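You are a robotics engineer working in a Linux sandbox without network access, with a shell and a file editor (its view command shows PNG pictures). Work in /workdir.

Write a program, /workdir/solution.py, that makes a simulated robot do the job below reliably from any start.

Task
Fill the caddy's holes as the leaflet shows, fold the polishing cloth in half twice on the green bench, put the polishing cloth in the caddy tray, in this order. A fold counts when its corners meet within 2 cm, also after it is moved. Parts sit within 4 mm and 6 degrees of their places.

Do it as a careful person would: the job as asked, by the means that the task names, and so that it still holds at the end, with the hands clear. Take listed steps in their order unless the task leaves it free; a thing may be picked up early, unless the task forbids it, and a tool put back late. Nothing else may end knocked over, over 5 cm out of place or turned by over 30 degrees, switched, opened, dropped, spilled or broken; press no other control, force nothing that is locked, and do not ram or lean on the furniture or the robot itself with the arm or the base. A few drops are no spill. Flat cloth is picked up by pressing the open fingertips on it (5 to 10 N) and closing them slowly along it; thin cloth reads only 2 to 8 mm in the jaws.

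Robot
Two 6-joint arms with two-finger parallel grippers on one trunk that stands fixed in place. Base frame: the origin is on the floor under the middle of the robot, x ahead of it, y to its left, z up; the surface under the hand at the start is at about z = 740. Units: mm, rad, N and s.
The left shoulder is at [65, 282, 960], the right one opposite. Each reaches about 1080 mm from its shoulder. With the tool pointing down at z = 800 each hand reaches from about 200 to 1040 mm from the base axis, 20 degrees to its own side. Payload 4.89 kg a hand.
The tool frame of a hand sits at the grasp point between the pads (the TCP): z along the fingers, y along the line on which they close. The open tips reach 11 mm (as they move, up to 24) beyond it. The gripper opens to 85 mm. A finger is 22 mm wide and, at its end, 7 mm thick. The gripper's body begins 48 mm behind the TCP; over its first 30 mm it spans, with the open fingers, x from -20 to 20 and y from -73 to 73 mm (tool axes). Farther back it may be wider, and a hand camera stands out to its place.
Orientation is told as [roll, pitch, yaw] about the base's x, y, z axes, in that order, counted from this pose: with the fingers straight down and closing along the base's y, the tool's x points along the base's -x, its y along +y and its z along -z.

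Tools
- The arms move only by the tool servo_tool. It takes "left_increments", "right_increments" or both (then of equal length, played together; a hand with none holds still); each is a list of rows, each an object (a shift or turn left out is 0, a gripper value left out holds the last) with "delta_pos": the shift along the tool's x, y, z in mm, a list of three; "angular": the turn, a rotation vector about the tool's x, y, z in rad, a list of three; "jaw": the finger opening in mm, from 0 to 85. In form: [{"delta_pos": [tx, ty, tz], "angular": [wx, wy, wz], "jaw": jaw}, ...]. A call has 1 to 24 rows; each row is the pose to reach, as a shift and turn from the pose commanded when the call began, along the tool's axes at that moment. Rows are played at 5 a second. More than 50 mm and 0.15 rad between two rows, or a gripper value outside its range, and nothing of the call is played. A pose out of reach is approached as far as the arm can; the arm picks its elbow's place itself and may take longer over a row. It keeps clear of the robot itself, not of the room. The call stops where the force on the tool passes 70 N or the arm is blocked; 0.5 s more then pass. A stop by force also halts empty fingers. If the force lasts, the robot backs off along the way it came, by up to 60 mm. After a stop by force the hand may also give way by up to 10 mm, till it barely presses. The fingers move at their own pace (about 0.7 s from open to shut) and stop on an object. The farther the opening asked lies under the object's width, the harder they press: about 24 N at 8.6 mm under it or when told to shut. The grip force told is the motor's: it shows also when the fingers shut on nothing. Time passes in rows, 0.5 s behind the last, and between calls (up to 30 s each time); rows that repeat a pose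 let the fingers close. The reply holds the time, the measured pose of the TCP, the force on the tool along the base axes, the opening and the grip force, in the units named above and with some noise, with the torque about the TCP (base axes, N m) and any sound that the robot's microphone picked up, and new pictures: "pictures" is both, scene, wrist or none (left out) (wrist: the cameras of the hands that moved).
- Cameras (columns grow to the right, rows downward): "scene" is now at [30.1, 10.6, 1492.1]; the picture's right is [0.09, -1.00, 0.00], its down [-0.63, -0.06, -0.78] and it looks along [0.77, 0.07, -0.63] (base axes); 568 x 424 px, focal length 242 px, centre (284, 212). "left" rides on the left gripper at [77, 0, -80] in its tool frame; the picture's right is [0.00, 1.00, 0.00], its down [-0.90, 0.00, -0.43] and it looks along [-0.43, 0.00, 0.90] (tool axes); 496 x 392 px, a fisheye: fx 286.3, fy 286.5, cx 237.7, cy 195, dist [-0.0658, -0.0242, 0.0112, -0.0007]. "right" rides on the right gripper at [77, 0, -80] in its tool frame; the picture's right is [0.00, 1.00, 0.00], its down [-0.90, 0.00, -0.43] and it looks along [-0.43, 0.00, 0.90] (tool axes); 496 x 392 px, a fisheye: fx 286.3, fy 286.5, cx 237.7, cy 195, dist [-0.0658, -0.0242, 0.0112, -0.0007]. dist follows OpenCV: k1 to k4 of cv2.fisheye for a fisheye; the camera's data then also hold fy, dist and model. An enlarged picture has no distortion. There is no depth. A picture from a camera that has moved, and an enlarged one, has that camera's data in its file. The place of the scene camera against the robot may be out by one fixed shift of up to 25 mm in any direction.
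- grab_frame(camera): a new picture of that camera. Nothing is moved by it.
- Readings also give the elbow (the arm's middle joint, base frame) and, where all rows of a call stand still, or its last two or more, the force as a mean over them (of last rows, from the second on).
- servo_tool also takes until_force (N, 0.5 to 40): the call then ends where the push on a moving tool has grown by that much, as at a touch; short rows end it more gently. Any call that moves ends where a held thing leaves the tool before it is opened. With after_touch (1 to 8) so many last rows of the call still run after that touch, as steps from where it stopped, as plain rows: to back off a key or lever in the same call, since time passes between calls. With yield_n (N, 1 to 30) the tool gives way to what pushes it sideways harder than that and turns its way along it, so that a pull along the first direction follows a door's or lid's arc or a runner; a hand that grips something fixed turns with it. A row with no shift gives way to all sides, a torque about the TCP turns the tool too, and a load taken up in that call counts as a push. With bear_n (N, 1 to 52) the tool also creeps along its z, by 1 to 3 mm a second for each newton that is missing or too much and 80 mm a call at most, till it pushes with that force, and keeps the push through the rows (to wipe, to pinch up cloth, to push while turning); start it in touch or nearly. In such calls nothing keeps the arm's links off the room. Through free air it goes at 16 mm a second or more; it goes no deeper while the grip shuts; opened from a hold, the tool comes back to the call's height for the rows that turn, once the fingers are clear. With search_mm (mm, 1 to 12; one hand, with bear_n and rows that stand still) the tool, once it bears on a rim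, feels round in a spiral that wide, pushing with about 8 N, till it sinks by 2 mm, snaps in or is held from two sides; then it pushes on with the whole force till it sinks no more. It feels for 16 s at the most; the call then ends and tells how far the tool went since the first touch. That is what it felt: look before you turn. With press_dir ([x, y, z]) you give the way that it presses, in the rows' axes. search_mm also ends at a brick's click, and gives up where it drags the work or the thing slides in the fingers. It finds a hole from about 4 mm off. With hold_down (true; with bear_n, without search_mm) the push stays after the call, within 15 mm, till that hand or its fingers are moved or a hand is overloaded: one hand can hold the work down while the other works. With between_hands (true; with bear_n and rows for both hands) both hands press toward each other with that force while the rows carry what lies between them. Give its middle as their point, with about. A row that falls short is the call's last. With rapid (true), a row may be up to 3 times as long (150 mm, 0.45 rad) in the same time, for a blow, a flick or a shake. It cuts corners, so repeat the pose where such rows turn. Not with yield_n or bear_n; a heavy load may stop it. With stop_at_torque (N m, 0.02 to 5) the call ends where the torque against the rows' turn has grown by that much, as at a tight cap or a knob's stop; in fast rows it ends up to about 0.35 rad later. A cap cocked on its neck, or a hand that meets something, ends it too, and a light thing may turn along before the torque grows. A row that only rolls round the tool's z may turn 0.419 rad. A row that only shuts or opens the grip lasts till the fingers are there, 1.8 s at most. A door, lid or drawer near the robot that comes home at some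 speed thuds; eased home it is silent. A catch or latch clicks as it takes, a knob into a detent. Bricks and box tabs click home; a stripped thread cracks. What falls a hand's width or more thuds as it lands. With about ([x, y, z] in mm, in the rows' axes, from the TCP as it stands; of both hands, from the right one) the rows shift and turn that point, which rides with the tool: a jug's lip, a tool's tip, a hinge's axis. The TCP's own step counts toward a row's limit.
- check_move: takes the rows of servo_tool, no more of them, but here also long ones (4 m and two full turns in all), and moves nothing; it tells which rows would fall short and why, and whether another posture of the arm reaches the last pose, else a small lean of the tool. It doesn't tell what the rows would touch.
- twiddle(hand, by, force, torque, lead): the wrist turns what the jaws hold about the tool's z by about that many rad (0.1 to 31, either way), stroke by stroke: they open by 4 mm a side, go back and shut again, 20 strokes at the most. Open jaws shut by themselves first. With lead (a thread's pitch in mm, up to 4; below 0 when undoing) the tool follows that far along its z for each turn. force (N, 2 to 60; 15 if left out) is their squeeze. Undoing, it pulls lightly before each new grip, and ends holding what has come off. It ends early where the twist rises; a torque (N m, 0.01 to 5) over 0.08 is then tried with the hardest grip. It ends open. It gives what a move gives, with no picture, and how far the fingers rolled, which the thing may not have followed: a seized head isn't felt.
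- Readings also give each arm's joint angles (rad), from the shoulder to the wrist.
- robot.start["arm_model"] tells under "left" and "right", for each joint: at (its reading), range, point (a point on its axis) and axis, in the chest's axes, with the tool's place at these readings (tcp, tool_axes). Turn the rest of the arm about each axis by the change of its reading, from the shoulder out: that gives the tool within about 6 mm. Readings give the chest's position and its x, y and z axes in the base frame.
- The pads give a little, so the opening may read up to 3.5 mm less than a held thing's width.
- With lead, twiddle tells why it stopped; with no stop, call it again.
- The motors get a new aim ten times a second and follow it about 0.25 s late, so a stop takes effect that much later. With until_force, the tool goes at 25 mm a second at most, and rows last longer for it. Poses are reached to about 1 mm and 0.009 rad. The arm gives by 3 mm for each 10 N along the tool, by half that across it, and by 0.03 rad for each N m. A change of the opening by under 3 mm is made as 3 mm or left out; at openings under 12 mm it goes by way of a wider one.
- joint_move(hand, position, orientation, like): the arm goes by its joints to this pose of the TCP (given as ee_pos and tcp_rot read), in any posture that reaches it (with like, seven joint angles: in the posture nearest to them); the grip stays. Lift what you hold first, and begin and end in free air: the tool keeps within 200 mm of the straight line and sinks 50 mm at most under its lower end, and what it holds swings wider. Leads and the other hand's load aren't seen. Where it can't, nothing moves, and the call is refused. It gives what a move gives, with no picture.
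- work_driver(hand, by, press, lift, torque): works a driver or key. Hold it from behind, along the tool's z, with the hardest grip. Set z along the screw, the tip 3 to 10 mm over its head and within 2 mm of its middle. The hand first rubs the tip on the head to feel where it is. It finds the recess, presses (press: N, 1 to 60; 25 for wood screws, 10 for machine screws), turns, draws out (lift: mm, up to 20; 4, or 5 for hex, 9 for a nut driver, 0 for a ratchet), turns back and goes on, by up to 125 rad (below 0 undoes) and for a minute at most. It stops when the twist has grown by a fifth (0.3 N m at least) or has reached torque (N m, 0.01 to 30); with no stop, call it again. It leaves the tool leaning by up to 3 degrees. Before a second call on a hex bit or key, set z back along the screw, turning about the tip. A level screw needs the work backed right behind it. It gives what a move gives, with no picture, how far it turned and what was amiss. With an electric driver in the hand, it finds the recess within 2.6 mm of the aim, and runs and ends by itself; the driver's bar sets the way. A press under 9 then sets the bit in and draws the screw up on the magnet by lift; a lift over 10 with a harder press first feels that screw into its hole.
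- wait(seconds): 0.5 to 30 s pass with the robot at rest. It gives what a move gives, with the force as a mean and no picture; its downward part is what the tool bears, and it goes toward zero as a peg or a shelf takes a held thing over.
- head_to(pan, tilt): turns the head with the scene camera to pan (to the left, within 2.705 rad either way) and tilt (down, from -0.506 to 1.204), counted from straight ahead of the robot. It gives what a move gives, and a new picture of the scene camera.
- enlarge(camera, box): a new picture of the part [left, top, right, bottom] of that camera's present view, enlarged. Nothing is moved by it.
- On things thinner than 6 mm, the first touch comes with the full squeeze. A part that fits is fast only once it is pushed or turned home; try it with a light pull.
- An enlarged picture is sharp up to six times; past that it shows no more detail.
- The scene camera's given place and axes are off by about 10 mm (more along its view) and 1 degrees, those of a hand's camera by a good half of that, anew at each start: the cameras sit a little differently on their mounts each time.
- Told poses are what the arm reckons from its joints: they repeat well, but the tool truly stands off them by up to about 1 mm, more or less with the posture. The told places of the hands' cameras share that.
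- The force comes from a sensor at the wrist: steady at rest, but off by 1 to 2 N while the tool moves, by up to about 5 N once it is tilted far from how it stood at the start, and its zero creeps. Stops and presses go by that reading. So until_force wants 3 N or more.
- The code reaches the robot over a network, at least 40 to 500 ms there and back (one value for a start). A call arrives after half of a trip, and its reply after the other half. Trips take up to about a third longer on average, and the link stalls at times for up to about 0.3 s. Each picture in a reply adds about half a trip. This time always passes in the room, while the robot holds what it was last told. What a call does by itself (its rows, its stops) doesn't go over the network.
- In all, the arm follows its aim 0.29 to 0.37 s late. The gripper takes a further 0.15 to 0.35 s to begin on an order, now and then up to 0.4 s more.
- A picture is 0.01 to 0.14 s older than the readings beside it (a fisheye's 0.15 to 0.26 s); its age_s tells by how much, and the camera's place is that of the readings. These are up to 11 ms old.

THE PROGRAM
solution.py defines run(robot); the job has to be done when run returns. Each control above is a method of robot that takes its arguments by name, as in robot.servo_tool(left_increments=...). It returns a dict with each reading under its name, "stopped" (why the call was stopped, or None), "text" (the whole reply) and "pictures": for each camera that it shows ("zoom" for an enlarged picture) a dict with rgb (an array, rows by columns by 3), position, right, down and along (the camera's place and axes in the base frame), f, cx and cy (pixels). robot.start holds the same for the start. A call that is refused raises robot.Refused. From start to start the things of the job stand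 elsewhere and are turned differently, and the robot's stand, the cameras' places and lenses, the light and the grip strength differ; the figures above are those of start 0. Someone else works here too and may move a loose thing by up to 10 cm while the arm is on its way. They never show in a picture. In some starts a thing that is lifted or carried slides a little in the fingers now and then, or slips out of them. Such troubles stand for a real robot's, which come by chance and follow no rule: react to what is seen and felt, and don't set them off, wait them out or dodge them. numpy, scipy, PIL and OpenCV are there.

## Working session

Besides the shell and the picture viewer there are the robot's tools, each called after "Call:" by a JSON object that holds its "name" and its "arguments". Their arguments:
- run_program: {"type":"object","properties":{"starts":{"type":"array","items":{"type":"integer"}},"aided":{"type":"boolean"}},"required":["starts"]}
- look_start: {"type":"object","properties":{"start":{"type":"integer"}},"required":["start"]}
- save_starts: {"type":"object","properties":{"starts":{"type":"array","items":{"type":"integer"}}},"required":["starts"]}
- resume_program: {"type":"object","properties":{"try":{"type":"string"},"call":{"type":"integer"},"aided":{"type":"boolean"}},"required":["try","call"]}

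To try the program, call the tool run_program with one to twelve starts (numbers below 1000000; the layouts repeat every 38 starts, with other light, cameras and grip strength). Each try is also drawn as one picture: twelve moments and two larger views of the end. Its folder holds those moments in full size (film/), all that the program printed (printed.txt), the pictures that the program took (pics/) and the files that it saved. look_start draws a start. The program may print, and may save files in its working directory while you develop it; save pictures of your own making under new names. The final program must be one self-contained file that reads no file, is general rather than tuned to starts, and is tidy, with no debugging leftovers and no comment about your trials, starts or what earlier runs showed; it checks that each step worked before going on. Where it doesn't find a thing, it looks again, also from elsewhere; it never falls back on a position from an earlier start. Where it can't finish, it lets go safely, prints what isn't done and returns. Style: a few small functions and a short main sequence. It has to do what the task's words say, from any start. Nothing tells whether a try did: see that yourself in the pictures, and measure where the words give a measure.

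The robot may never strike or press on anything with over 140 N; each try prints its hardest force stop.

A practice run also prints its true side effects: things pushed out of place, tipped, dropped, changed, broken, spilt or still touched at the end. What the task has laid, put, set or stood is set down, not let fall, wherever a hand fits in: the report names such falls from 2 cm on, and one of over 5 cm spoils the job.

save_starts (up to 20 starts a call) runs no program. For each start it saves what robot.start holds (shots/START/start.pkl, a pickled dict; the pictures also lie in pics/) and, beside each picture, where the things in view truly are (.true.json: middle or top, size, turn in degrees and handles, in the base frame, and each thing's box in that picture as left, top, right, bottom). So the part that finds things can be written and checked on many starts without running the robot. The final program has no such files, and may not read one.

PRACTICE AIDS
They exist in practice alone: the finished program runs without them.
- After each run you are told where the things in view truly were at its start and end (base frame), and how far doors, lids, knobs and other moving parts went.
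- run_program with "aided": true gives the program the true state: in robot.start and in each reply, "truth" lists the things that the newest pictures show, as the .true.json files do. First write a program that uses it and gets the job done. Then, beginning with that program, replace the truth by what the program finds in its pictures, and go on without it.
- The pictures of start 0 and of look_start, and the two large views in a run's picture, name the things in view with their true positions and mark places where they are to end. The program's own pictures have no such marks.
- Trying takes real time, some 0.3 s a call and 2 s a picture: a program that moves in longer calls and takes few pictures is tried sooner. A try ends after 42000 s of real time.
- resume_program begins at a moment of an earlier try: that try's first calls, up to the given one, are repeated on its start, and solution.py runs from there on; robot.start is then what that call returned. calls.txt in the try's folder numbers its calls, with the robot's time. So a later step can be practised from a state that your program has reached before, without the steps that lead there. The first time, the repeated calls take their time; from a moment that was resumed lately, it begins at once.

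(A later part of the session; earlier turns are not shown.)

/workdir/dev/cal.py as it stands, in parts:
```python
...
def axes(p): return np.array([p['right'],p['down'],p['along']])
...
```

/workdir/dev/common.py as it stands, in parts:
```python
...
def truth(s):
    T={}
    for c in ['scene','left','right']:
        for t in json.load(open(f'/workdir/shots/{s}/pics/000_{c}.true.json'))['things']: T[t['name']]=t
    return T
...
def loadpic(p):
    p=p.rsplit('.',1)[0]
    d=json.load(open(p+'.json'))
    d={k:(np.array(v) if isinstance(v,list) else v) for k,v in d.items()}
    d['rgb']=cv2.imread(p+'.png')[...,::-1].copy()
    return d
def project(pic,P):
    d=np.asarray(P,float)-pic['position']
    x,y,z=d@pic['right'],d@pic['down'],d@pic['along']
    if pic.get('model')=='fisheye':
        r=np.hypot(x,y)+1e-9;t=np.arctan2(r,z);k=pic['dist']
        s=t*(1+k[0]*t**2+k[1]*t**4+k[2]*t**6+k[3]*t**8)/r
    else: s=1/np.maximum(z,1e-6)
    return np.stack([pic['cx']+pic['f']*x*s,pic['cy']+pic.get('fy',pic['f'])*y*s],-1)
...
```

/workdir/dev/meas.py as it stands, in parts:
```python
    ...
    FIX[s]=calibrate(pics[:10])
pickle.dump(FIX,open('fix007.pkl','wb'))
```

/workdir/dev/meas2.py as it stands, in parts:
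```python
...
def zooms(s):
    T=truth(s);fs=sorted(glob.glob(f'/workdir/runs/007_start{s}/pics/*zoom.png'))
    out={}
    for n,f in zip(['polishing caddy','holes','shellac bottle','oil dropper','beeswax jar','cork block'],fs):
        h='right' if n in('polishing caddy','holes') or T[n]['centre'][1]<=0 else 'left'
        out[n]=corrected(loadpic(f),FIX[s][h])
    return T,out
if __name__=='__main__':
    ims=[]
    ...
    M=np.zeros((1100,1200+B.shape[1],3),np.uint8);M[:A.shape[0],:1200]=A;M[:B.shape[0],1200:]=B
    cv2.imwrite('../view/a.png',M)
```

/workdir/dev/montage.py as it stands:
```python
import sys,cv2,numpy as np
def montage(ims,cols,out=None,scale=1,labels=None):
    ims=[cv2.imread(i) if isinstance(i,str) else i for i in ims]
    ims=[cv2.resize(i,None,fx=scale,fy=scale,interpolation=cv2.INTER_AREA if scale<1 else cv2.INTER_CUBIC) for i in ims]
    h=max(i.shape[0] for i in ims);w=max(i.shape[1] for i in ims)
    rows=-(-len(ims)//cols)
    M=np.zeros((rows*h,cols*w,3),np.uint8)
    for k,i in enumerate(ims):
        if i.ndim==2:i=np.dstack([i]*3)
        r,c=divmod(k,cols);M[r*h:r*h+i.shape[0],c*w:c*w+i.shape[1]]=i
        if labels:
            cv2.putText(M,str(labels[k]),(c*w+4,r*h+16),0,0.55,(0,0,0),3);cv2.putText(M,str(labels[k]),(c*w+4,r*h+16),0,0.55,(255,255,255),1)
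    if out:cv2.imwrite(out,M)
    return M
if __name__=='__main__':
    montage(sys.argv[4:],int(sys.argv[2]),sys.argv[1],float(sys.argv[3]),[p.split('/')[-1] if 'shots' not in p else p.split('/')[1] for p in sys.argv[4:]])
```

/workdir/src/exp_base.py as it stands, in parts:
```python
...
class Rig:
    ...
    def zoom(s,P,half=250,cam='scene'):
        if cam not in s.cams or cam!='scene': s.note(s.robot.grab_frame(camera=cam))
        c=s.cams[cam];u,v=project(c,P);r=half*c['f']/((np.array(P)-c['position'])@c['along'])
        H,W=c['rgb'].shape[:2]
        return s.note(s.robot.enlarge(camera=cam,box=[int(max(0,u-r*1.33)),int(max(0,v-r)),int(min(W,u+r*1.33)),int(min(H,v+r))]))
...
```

View /workdir/view/a.png

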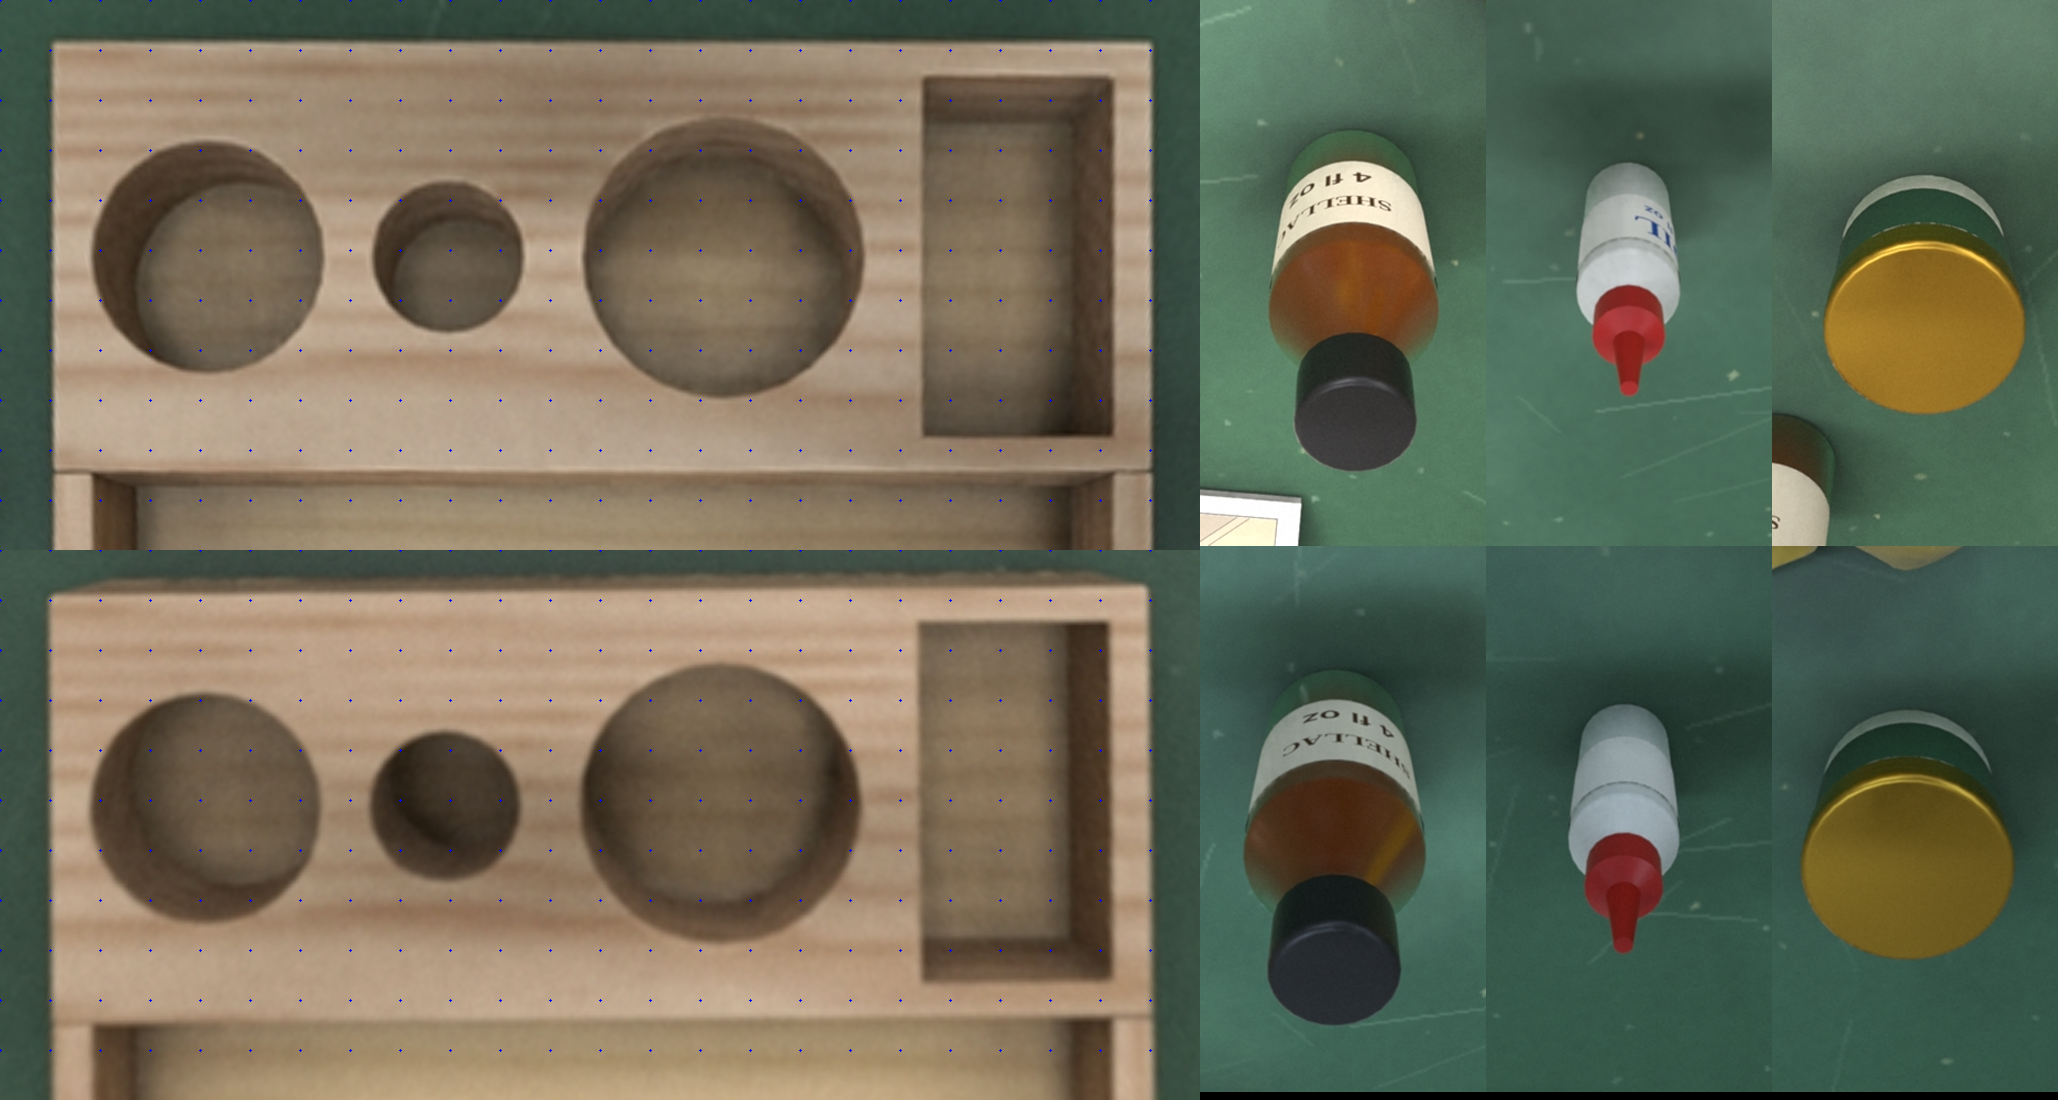

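```bash
cd /workdir; cat > src/a_head.py <<'E'
"""Packs the polishing kit: four parts go into the caddy's holes, then the cloth is spread,
folded twice and laid in the tray. Lengths are in mm, angles in rad, in the base frame."""
import itertools
from collections import namedtuple

import cv2
import numpy as np
from scipy.optimize import least_squares
from scipy.spatial.transform import Rotation

BENCH = 740.0
HANDS = ("left", "right")
SIDE = {"left": 1, "right": -1}
UP = np.array([0.0, 0.0, 1.0])
norm = np.linalg.norm


class Trouble(Exception):
    """A step did not work."""


# ---------------------------------------------------------------- geometry

class Pose(namedtuple("Pose", "p R")):
    """A position and a rotation matrix."""

    def at(self, points):
        return np.asarray(points, float) @ self.R.T + self.p

    def local(self, points):
        return (points - self.p) @ self.R

    def shifted(self, by):
        return Pose(self.p + by, self.R)


def turn(angle, axis=UP):
    return Rotation.from_rotvec(angle * np.asarray(axis, float)).as_matrix()


def xyz(point, z=0.0):
    return np.array([point[0], point[1], z], float)


def unit(v):
    return v / (norm(v, axis=-1, keepdims=True) + 1e-9)


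def heading(v):
    return np.arctan2(v[1], v[0])


def wrap(angle):
    return (angle + np.pi) % (2 * np.pi) - np.pi


def tool(point, yaw=0.0, pitch=0.0):
    """A hand's pose. With no yaw and pitch the fingers point down and close along y."""
    return Pose(np.array(point, float), turn(yaw) @ turn(np.pi + pitch, (0, 1, 0)))


E
cat > src/b_models.py <<'E'
# ---------------------------------------------------------------- what the things look like
# A shape is a list of convex pieces, each with its colour; its origin is the middle of its foot.

GREEN, WOOD = (70, 110, 85), (205, 175, 140)


def ring(radius, z, x=0.0, y=0.0):
    a = np.linspace(0, 2 * np.pi, 48, endpoint=False)
    return np.c_[x + radius * np.cos(a), y + radius * np.sin(a), np.full(len(a), z)]


def oblong(length, width, z, x=0.0, y=0.0):
    return np.array([[x + i * length / 2, y + j * width / 2, z]
                     for i, j in ((-1, -1), (1, -1), (1, 1), (-1, 1))])


def lathe(*bands):
    """A round shape from bands (lower z, its radius, upper z, its radius, colour)."""
    return [(np.r_[ring(r0, z0), ring(r1, z1)], colour) for z0, r0, z1, r1, colour in bands]


E
cat > src/c_view.py <<'E'
# ---------------------------------------------------------------- pictures

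class View:
    """A picture and its camera, whose pose is corrected by a shift and a turn of its mount."""

    def __init__(self, picture, mount=np.zeros(6)):
        self.picture, self.rgb = picture, picture["rgb"]
        told = np.array([picture["right"], picture["down"], picture["along"]])
        self.eye = picture["position"] + mount[:3] @ told
        self.axes = turn(1.0, mount[3:]) @ told

    def pixels(self, points):
        x, y, z = np.moveaxis((points - self.eye) @ self.axes.T, -1, 0)
        lens = self.picture
        if lens.get("model") == "fisheye":
            r = np.hypot(x, y) + 1e-9
            angle = np.arctan2(r, z)
            scale = angle * np.polyval([*lens["dist"][::-1], 1], angle ** 2) / r
        else:
            scale = 1 / np.maximum(z, 1.0)
        return np.stack([lens["cx"] + lens["f"] * x * scale - HALF,
                         lens["cy"] + lens.get("fy", lens["f"]) * y * scale - HALF], -1)

    def plan(self, centre, cells, cell, image=None):
        """The picture cast onto the level plane around centre; rows run along x, columns along y."""
        image = self.rgb if image is None else image
        coarser = cell * self.picture["f"] / norm(centre - self.eye)
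        if coarser > 1.3:
            image = cv2.GaussianBlur(image, None, 0.4 * coarser)
        x, y = np.mgrid[-cells:cells + 1, -cells:cells + 1] * cell
        where = self.pixels(centre + np.dstack([x, y, 0 * x])).astype(np.float32)
        return cv2.remap(image, where, None, cv2.INTER_LINEAR)

    def cast(self, points, z):
        """Where the lines of sight through the points meet the level z."""
        rays = points - self.eye
        return self.eye + rays * (z - self.eye[2]) / np.minimum(rays[..., 2:], -1.0)


def draw(view, shape, pose, centre, cell, ground):
    """What View.plan would show around centre if the shape stood at this pose."""
    pieces = [(view.cast(pose.at(points), centre[2]) - centre, colour) for points, colour in shape]
    if (view.eye - centre) @ pose.R[:, 2] < 0:
        pieces.reverse()
    cells = int(max(np.abs(points).max() for points, _ in pieces) / cell) + 6
    size = 2 * cells + 1
    image = np.full((3 * size, 3 * size, 3), ground, np.uint8)
    for points, colour in pieces:
        corners = np.round(((points[:, 1::-1] / cell + cells) * 3 + 1) * 16).astype(np.int32)
        cv2.fillConvexPoly(image, cv2.convexHull(corners), colour, shift=4)
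    return cv2.resize(image, (size, size), interpolation=cv2.INTER_AREA)


def edges(image):
    """Colour gradients, about 1 long at any clear edge whatever the light."""
    level = cv2.GaussianBlur(np.log(image.astype(np.float32) + 15), None, 1.0)
    level -= 0.6 * level.mean(2, keepdims=True)
    slopes = [cv2.Sobel(level, -1, i, 1 - i, scale=0.125) for i in (0, 1)]
    size = np.sqrt((slopes[0] ** 2 + slopes[1] ** 2).sum(2, keepdims=True) + 0.04 ** 2)
    return [slope / size for slope in slopes]


def summit(before, best, after):
    """The offset of a parabola's top from the middle one of three values."""
    return np.clip(0.5 * (after - before) / max(2 * best - before - after, 1e-6), -1, 1)


def match(view, shape, pose, reach, cell, ground=GREEN):
    """Slides the shape by up to reach to where its edges fit best: (fit from 0 to 1, pose)."""
    centre = pose.at(np.mean([points.mean(0) for points, _ in shape], 0) * UP)
    model = edges(draw(view, shape, pose, centre, cell, ground))
    steps = int(reach / cell) + 1
    seen = edges(view.plan(centre, len(model[0]) // 2 + steps, cell))
    fit = sum(cv2.matchTemplate(a, b, cv2.TM_CCORR) for a, b in zip(seen, model))
    fit /= np.square(model).sum()
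    i, j = np.add(np.unravel_index(fit[1:-1, 1:-1].argmax(), (2 * steps - 1,) * 2), 1)
    best = np.array([i + summit(*fit[i - 1:i + 2, j]), j + summit(*fit[i, j - 1:j + 2])])
    return float(fit[i, j]), pose.shifted(xyz((best - steps) * cell))


E
cat > dev/prof.py <<'E'
from common import *
HALF=0.5
for f in ('a_head','b_models','c_view'): exec(open(f'/workdir/src/{f}.py').read())
FIX=pickle.load(open('fix007.pkl','rb'))
from scipy.optimize import minimize
N=['polishing caddy','holes','shellac bottle','oil dropper','beeswax jar','cork block']
D={n:[] for n in N}
for s in FIX:
    T=truth(s);fs=sorted(glob.glob(f'/workdir/runs/007_start{s}/pics/*zoom.png'));al=sorted(glob.glob(f'/workdir/runs/007_start{s}/pics/*.png'))
    for n,f in zip(N,fs):
        t=T[n if n!='holes' else N[0]]
        h='right' if n in N[:2] or t['centre'][1]<=0 else 'left'
        D[n].append((View(loadpic(f),FIX[s][h]),Pose(xyz(t['centre'],740),turn(np.radians(t['yaw']))),View(loadpic(al[al.index(f)-1]),FIX[s][h])))
def bottle(v): return lathe((0,22,v[0],22,(50,75,45)),(v[0],22,v[1],22,(200,195,175)),(v[1],22,v[2],22,(85,50,22)),(v[2],22,v[3],v[4],(100,55,20)),(v[5],v[6],116,v[6],(35,35,38)))
def dropper(v): return lathe((0,14,v[0],14,(180,185,185)),(v[0],14,v[1],7,(190,195,195)),(v[2],v[3],v[4],v[3],(150,35,35)),(v[4],v[5],102,v[6],(140,28,28)))
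def jar(v): return lathe((0,v[3],v[0],v[3],(140,150,140)),(v[0],v[3],v[1],v[3],(28,65,45)),(v[1],v[4],v[2],v[4],(100,85,25)),(v[2],v[4],54,v[5],(165,125,35)))
if __name__=='__main__':
  ims=[]
  for n,f,v in [('shellac bottle',bottle,[20,60,75,92,10,98,12.5]),('oil dropper',dropper,[62,70,70,8,80,4,2]),('beeswax jar',jar,[10,42,53,27,28,27])]:
    v=np.array(v,float)
    def sc(v): return np.mean([match(V,f(v),P,3,0.35)[0] for V,P,_ in D[n]])
    best=sc(v)
    for st in (3,1.5,1,.5):
        for it in range(3):
            for k in range(len(v)):
                for d in (-st,st):
                    w=v.copy();w[k]+=d;x=sc(w)
                    if x>best+2e-4:best,v=x,w
    print(n,v,best)
    for V,P,Vr in D[n]:
        a,b=match(V,f(v),P,3,0.35),match(Vr,f(v),P,3,0.6)
        print('  ',round(a[0],2),a[1].p-P.p,round(b[0],2),b[1].p-a[1].p)
    V,P,_=D[n][2];P=match(V,f(v),P,3,0.35)[1];c=P.at([0,0,50]);m=draw(V,f(v),P,c,0.3,GREEN);o=V.plan(c,len(m)//2,0.3)
    e=cv2.Canny(m,20,40)>0;o[e]=(255,0,255);ims.append(o[...,::-1])
  montage(ims,3,'../view/a.png')
E
cd dev; time python3 prof.py
```

```text
shellac bottle [ 28.   67.5  75.   90.   10.  100.5  12.5] 0.8011256655057272
   0.77 [ 1.07 -0.36  0.  ] 0.85 [-0.28 -0.14  0.  ]
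   0.8 [ 1.52 -0.33  0.  ] 0.9 [-0.18 -0.16  0.  ]
   0.83 [-0.33  0.99  0.  ] 0.89 [-0.25 -0.13  0.  ]
   0.78 [-0.19  0.84  0.  ] 0.86 [-0.26 -0.13  0.  ]
   0.81 [0.11 0.98 0.  ] 0.88 [-0.36 -0.21  0.  ]
   0.81 [-0.46  0.01  0.  ] 0.88 [-0.23 -0.17  0.  ]
oil dropper [61.5 74.5 71.5  8.5 83.5  3.5  2. ] 0.9742693901062012
   0.99 [1.88 0.05 0.  ] 1.04 [-0.02 -0.18  0.  ]
   0.95 [ 1.45 -0.9   0.  ] 1.03 [-0.08 -0.17  0.  ]
   0.98 [1.05 0.06 0.  ] 1.03 [ 0.01 -0.17  0.  ]
   0.97 [0.79 0.32 0.  ] 1.02 [-0.04 -0.23  0.  ]
   0.98 [0.74 1.55 0.  ] 1.04 [-0.01 -0.17  0.  ]
   0.97 [1.07 0.23 0.  ] 1.04 [-0.07 -0.15  0.  ]
beeswax jar [11.5 41.5 52.5 27.  28.  26.5] 0.9359637796878815
   0.92 [2.1  0.36 0.  ] 0.88 [-0.2  -0.09  0.  ]
   0.94 [2.77 0.64 0.  ] 0.97 [-0.17 -0.3   0.  ]
   0.94 [0.88 0.59 0.  ] 0.96 [-0.11 -0.23  0.  ]
   0.91 [1.3  0.79 0.  ] 0.93 [-0.06 -0.28  0.  ]
   0.95 [1.12 1.33 0.  ] 0.98 [-0.04 -0.19  0.  ]
   0.95 [1.06 0.23 0.  ] 0.97 [-0.04 -0.18  0.  ]
real	2m8.576s
user	2m0.452s
sys	0m10.073s
```

View /workdir/view/a.png

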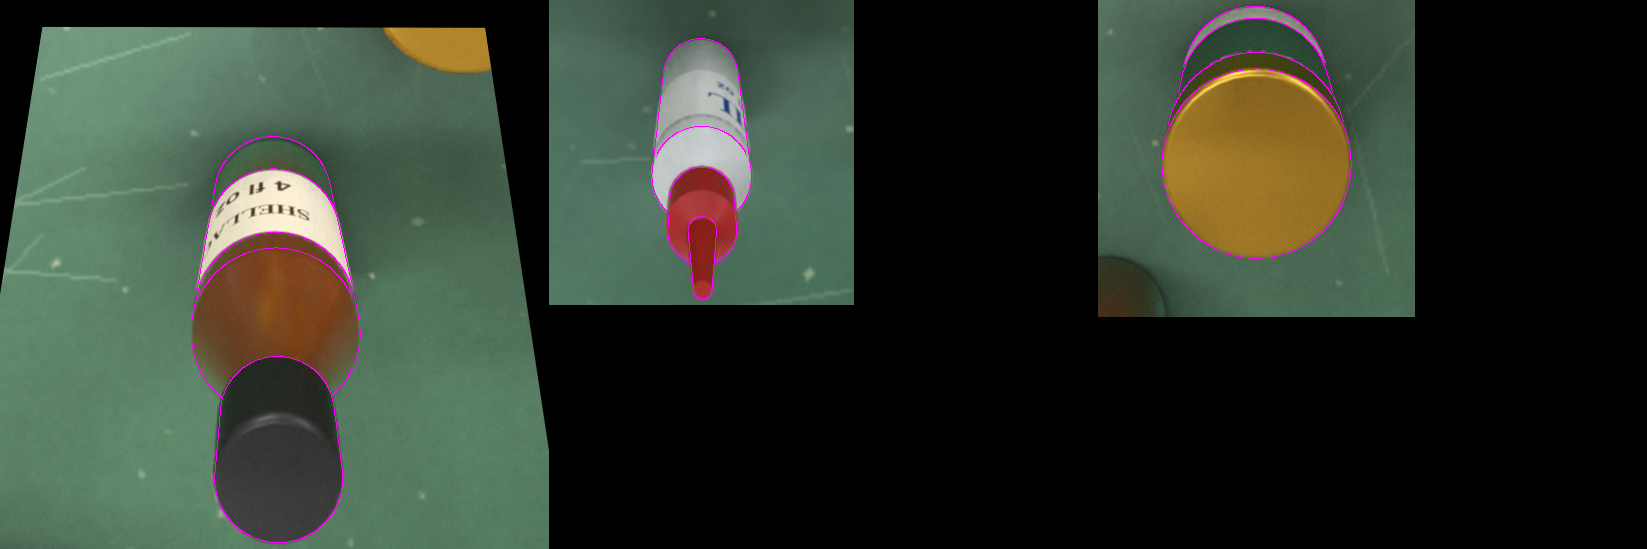

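```bash
cd /workdir; cat >> src/b_models.py <<'E'
def caddy_shape():
    """The outer box, the tray's floor, the rims, the rack and the rack's four holes."""
    shade = (120, 95, 68)
    pieces = [(np.r_[oblong(220, 303, 0), oblong(220, 303, RIM)], shade),
              (oblong(204, 209, FLOOR, y=TRAY[1]), (175, 155, 115)),
              (oblong(220, 8, RIM, y=-147.5), WOOD), (oblong(220, 86, RIM, y=RACK), WOOD)]
    pieces += [(oblong(8, 303, RIM, x), WOOD) for x in (-106, 106)]
    pieces += [(ring(radius, RIM, x, RACK), shade) for radius, x in ((23, -79), (15, -31), (28, 24))]
    return pieces + [(oblong(38, 72, RIM, 83, RACK), shade)]


RIM, FLOOR, RACK, TRAY = 28.0, 6.0, 108.5, (0.0, -39.0, 6.0)

# period: the turn after which a thing looks the same again (0 if it is round); width: between
# the jaws; grip: the height at which it is held; hole: its place along the caddy's rack.
Thing = namedtuple("Thing", "name period width grip hole shape")
CADDY = Thing("caddy", 2 * np.pi, None, None, None, caddy_shape())
PARTS = (  # in the leaflet's order
    Thing("shellac bottle", 0, 44, 76, -79, lathe(
        (0, 22, 28, 22, (50, 75, 45)), (28, 22, 67.5, 22, (200, 195, 175)),
        (67.5, 22, 75, 22, (85, 50, 22)), (75, 22, 90, 10, (100, 55, 20)),
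        (100.5, 12.5, 116, 12.5, (35, 35, 38)))),
    Thing("oil dropper", 0, 28, 62, -31, lathe(
        (0, 14, 61.5, 14, (180, 185, 185)), (61.5, 14, 72, 8, (190, 195, 195)),
        (71.5, 8.5, 83.5, 8.5, (150, 35, 35)), (83.5, 3.5, 102, 2, (140, 28, 28)))),
    Thing("beeswax jar", 0, 56, 50, 24, lathe(
        (0, 27, 11.5, 27, (140, 150, 140)), (11.5, 27, 41.5, 27, (28, 65, 45)),
        (41.5, 28, 52.5, 28, (100, 85, 25)), (52.5, 28, 54, 26.5, (165, 125, 35)))),
    Thing("cork block", np.pi, 70, 43, 83, [
        (np.r_[oblong(36, 70, 0), oblong(36, 70, 45)], (135, 90, 52)),
        (oblong(36, 70, 45), (195, 140, 88))]),
)


E
python3 - <<'E'
s=open('/workdir/src/c_view.py').read()
s=s.replace(" - HALF","")
s=s.replace("""    fit = sum(cv2.matchTemplate(a, b, cv2.TM_CCORR) for a, b in zip(seen, model))
    fit /= np.square(model).sum()
""","""    shown = view.plan(centre, len(model[0]) // 2, cell, np.ones(view.rgb.shape[:2], np.float32))
    weight = np.square(model).sum((0, 3))
    fit = sum(cv2.matchTemplate(a, b, cv2.TM_CCORR) for a, b in zip(seen, model))
    fit /= max((weight * shown).sum(), 0.6 * weight.sum())
""")
s=s.replace("cv2.remap(image, where, None, cv2.INTER_LINEAR)","cv2.remap(image, where, None, cv2.INTER_LINEAR)")
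s+='''def best_fit(fits):
    return max(fits, key=lambda fit: fit[0])


def spun(pose, angle, axis=UP, pivot=(0, 0, 0)):
    """The pose turned about one of its own points."""
    R = turn(angle, axis) @ pose.R
    return Pose(pose.at(pivot) - R @ pivot, R)


def upright(pose):
    return pose.R[2, 2] > 0.9


def refine(view, thing, pose, cells, ground=GREEN):
    """Fits place and turn on ever finer grids: (fit, pose)."""
    points = np.vstack([points for points, _ in thing.shape])
    middle = (0, 0, points[:, 2].max() / 2)
    for cell in cells:
        if thing.period or not upright(pose):
            step = 1.5 * cell / norm(points - middle, axis=1).max()
            fits = [match(view, thing.shape, spun(pose, k * step, UP, middle), 4 * cell, cell, ground)
                    for k in range(-2, 3)]
            k = 1 + int(np.argmax([fit for fit, _ in fits[1:-1]]))
            rest = summit(*[fit for fit, _ in fits[k - 1:k + 2]])
            pose = spun(fits[k][1], rest * step, UP, middle)
        fit, pose = match(view, thing.shape, pose, 4 * cell, cell, ground)
    return fit, pose


def search(view, thing, centre, reach, stances=(Pose(np.zeros(3), np.eye(3)),)):
    """The best fit of a thing that rests on the bench within reach of centre: (fit, pose)."""
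    cell, tile, step = (7, 300, 6) if thing is CADDY else (3, 130, 15)
    count = round(reach / tile)
    fits = []
    for i, j in itertools.product(range(-count, count + 1), repeat=2):
        spot = xyz(centre, BENCH) + (i * tile, j * tile, 0)
        for stance in stances:
            period = thing.period if upright(stance) else thing.period or 2 * np.pi
            for yaw in np.arange(0, period + 1e-6, np.radians(step)):
                pose = Pose(spot + turn(yaw) @ stance.p, turn(yaw) @ stance.R)
                fits.append(match(view, thing.shape, pose, tile / 2 + cell, cell))
    fits.sort(key=lambda fit: -fit[0])
    return best_fit(refine(view, thing, pose, (cell, cell / 2)) for _, pose in fits[:6])


'''
open('/workdir/src/c_view.py','w').write(s)
E
cat > dev/t_search.py <<'E'
from common import *
import time
for f in ('a_head','b_models','c_view'): exec(open(f'/workdir/src/{f}.py').read())
FIX=pickle.load(open('fix007.pkl','rb'))
for s in FIX:
    T=truth(s);T['caddy']=T['polishing caddy']
    for h in HANDS:
        V=View(loadpic(sorted(glob.glob(f'/workdir/runs/007_start{s}/pics/*{h}.png'))[1]),FIX[s][h]);o=[];t=time.time()
        for th in (CADDY,)+PARTS:
            f,p=search(V,th,V.eye+(150,0,0),260)
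            e=norm(p.p[:2]-T[th.name]['centre'][:2]);per=np.degrees(th.period)
            o.append(f"{th.name[:6]} {f:.2f} e{e:5.1f}"+(f" a{(np.degrees(heading(p.R[:,0]))-T[th.name]['yaw']+per/2)%per-per/2:6.1f}" if per else ''))
        print(s,h[0],' | '.join(o),round(time.time()-t,1))
E
cd dev; python3 t_search.py
```

```text
1 l caddy 0.16 e1091.4 a 168.8 | shella 0.34 e291.9 | oil dr 0.94 e  3.3 | beeswa 0.91 e  1.9 | cork b 0.98 e  0.8 a   0.1 11.5
1 r caddy 0.94 e  1.0 a  -0.6 | shella 0.88 e  1.3 | oil dr 0.88 e  1.1 | beeswa 0.38 e294.9 | cork b 0.45 e586.0 a -31.5 10.1
7 l caddy 0.91 e  3.6 a   0.2 | shella 0.91 e  1.1 | oil dr 0.82 e  4.8 | beeswa 0.98 e  2.1 | cork b 0.99 e  2.0 a   0.1 9.3
7 r caddy 0.94 e  1.5 a  -0.1 | shella 0.25 e443.6 | oil dr 0.89 e  2.1 | beeswa 0.22 e391.2 | cork b 0.38 e423.7 a  78.1 10.2
15 l caddy 0.22 e570.7 a  81.8 | shella 0.91 e  1.2 | oil dr 0.90 e  2.2 | beeswa 0.97 e  0.4 | cork b 0.97 e  1.3 a   0.4 10.3
15 r caddy 0.91 e  2.1 a   0.4 | shella 0.23 e372.4 | oil dr 0.83 e  2.3 | beeswa 0.33 e279.6 | cork b 0.43 e793.2 a   2.6 9.4
27 l caddy 0.17 e445.1 a  -4.9 | shella 0.83 e  1.0 | oil dr 0.91 e  2.2 | beeswa 0.93 e  0.7 | cork b 0.97 e  0.4 a   0.3 8.9
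27 r caddy 0.94 e  1.3 a  -0.3 | shella 0.88 e  0.8 | oil dr 0.87 e  1.8 | beeswa 0.37 e189.1 | cork b 0.45 e239.2 a  72.5 10.3
31 l caddy 0.29 e368.8 a 171.5 | shella 0.87 e  0.4 | oil dr 0.98 e  1.9 | beeswa 0.96 e  1.6 | cork b 0.97 e  0.6 a   0.9 9.1
31 r caddy 0.88 e  2.4 a   0.2 | shella 0.89 e  0.4 | oil dr 0.46 e156.4 | beeswa 0.42 e288.1 | cork b 0.85 e  0.4 a  -0.0 8.1
36 l caddy 0.17 e997.3 a  25.6 | shella 0.88 e  0.6 | oil dr 0.95 e  1.7 | beeswa 0.95 e  0.9 | cork b 0.93 e  0.5 a   0.3 8.4
36 r caddy 0.93 e  1.7 a   0.5 | shella 0.83 e  1.0 | oil dr 0.84 e  3.0 | beeswa 0.38 e471.3 | cork b 0.95 e  0.6 a   0.4 8.9
```

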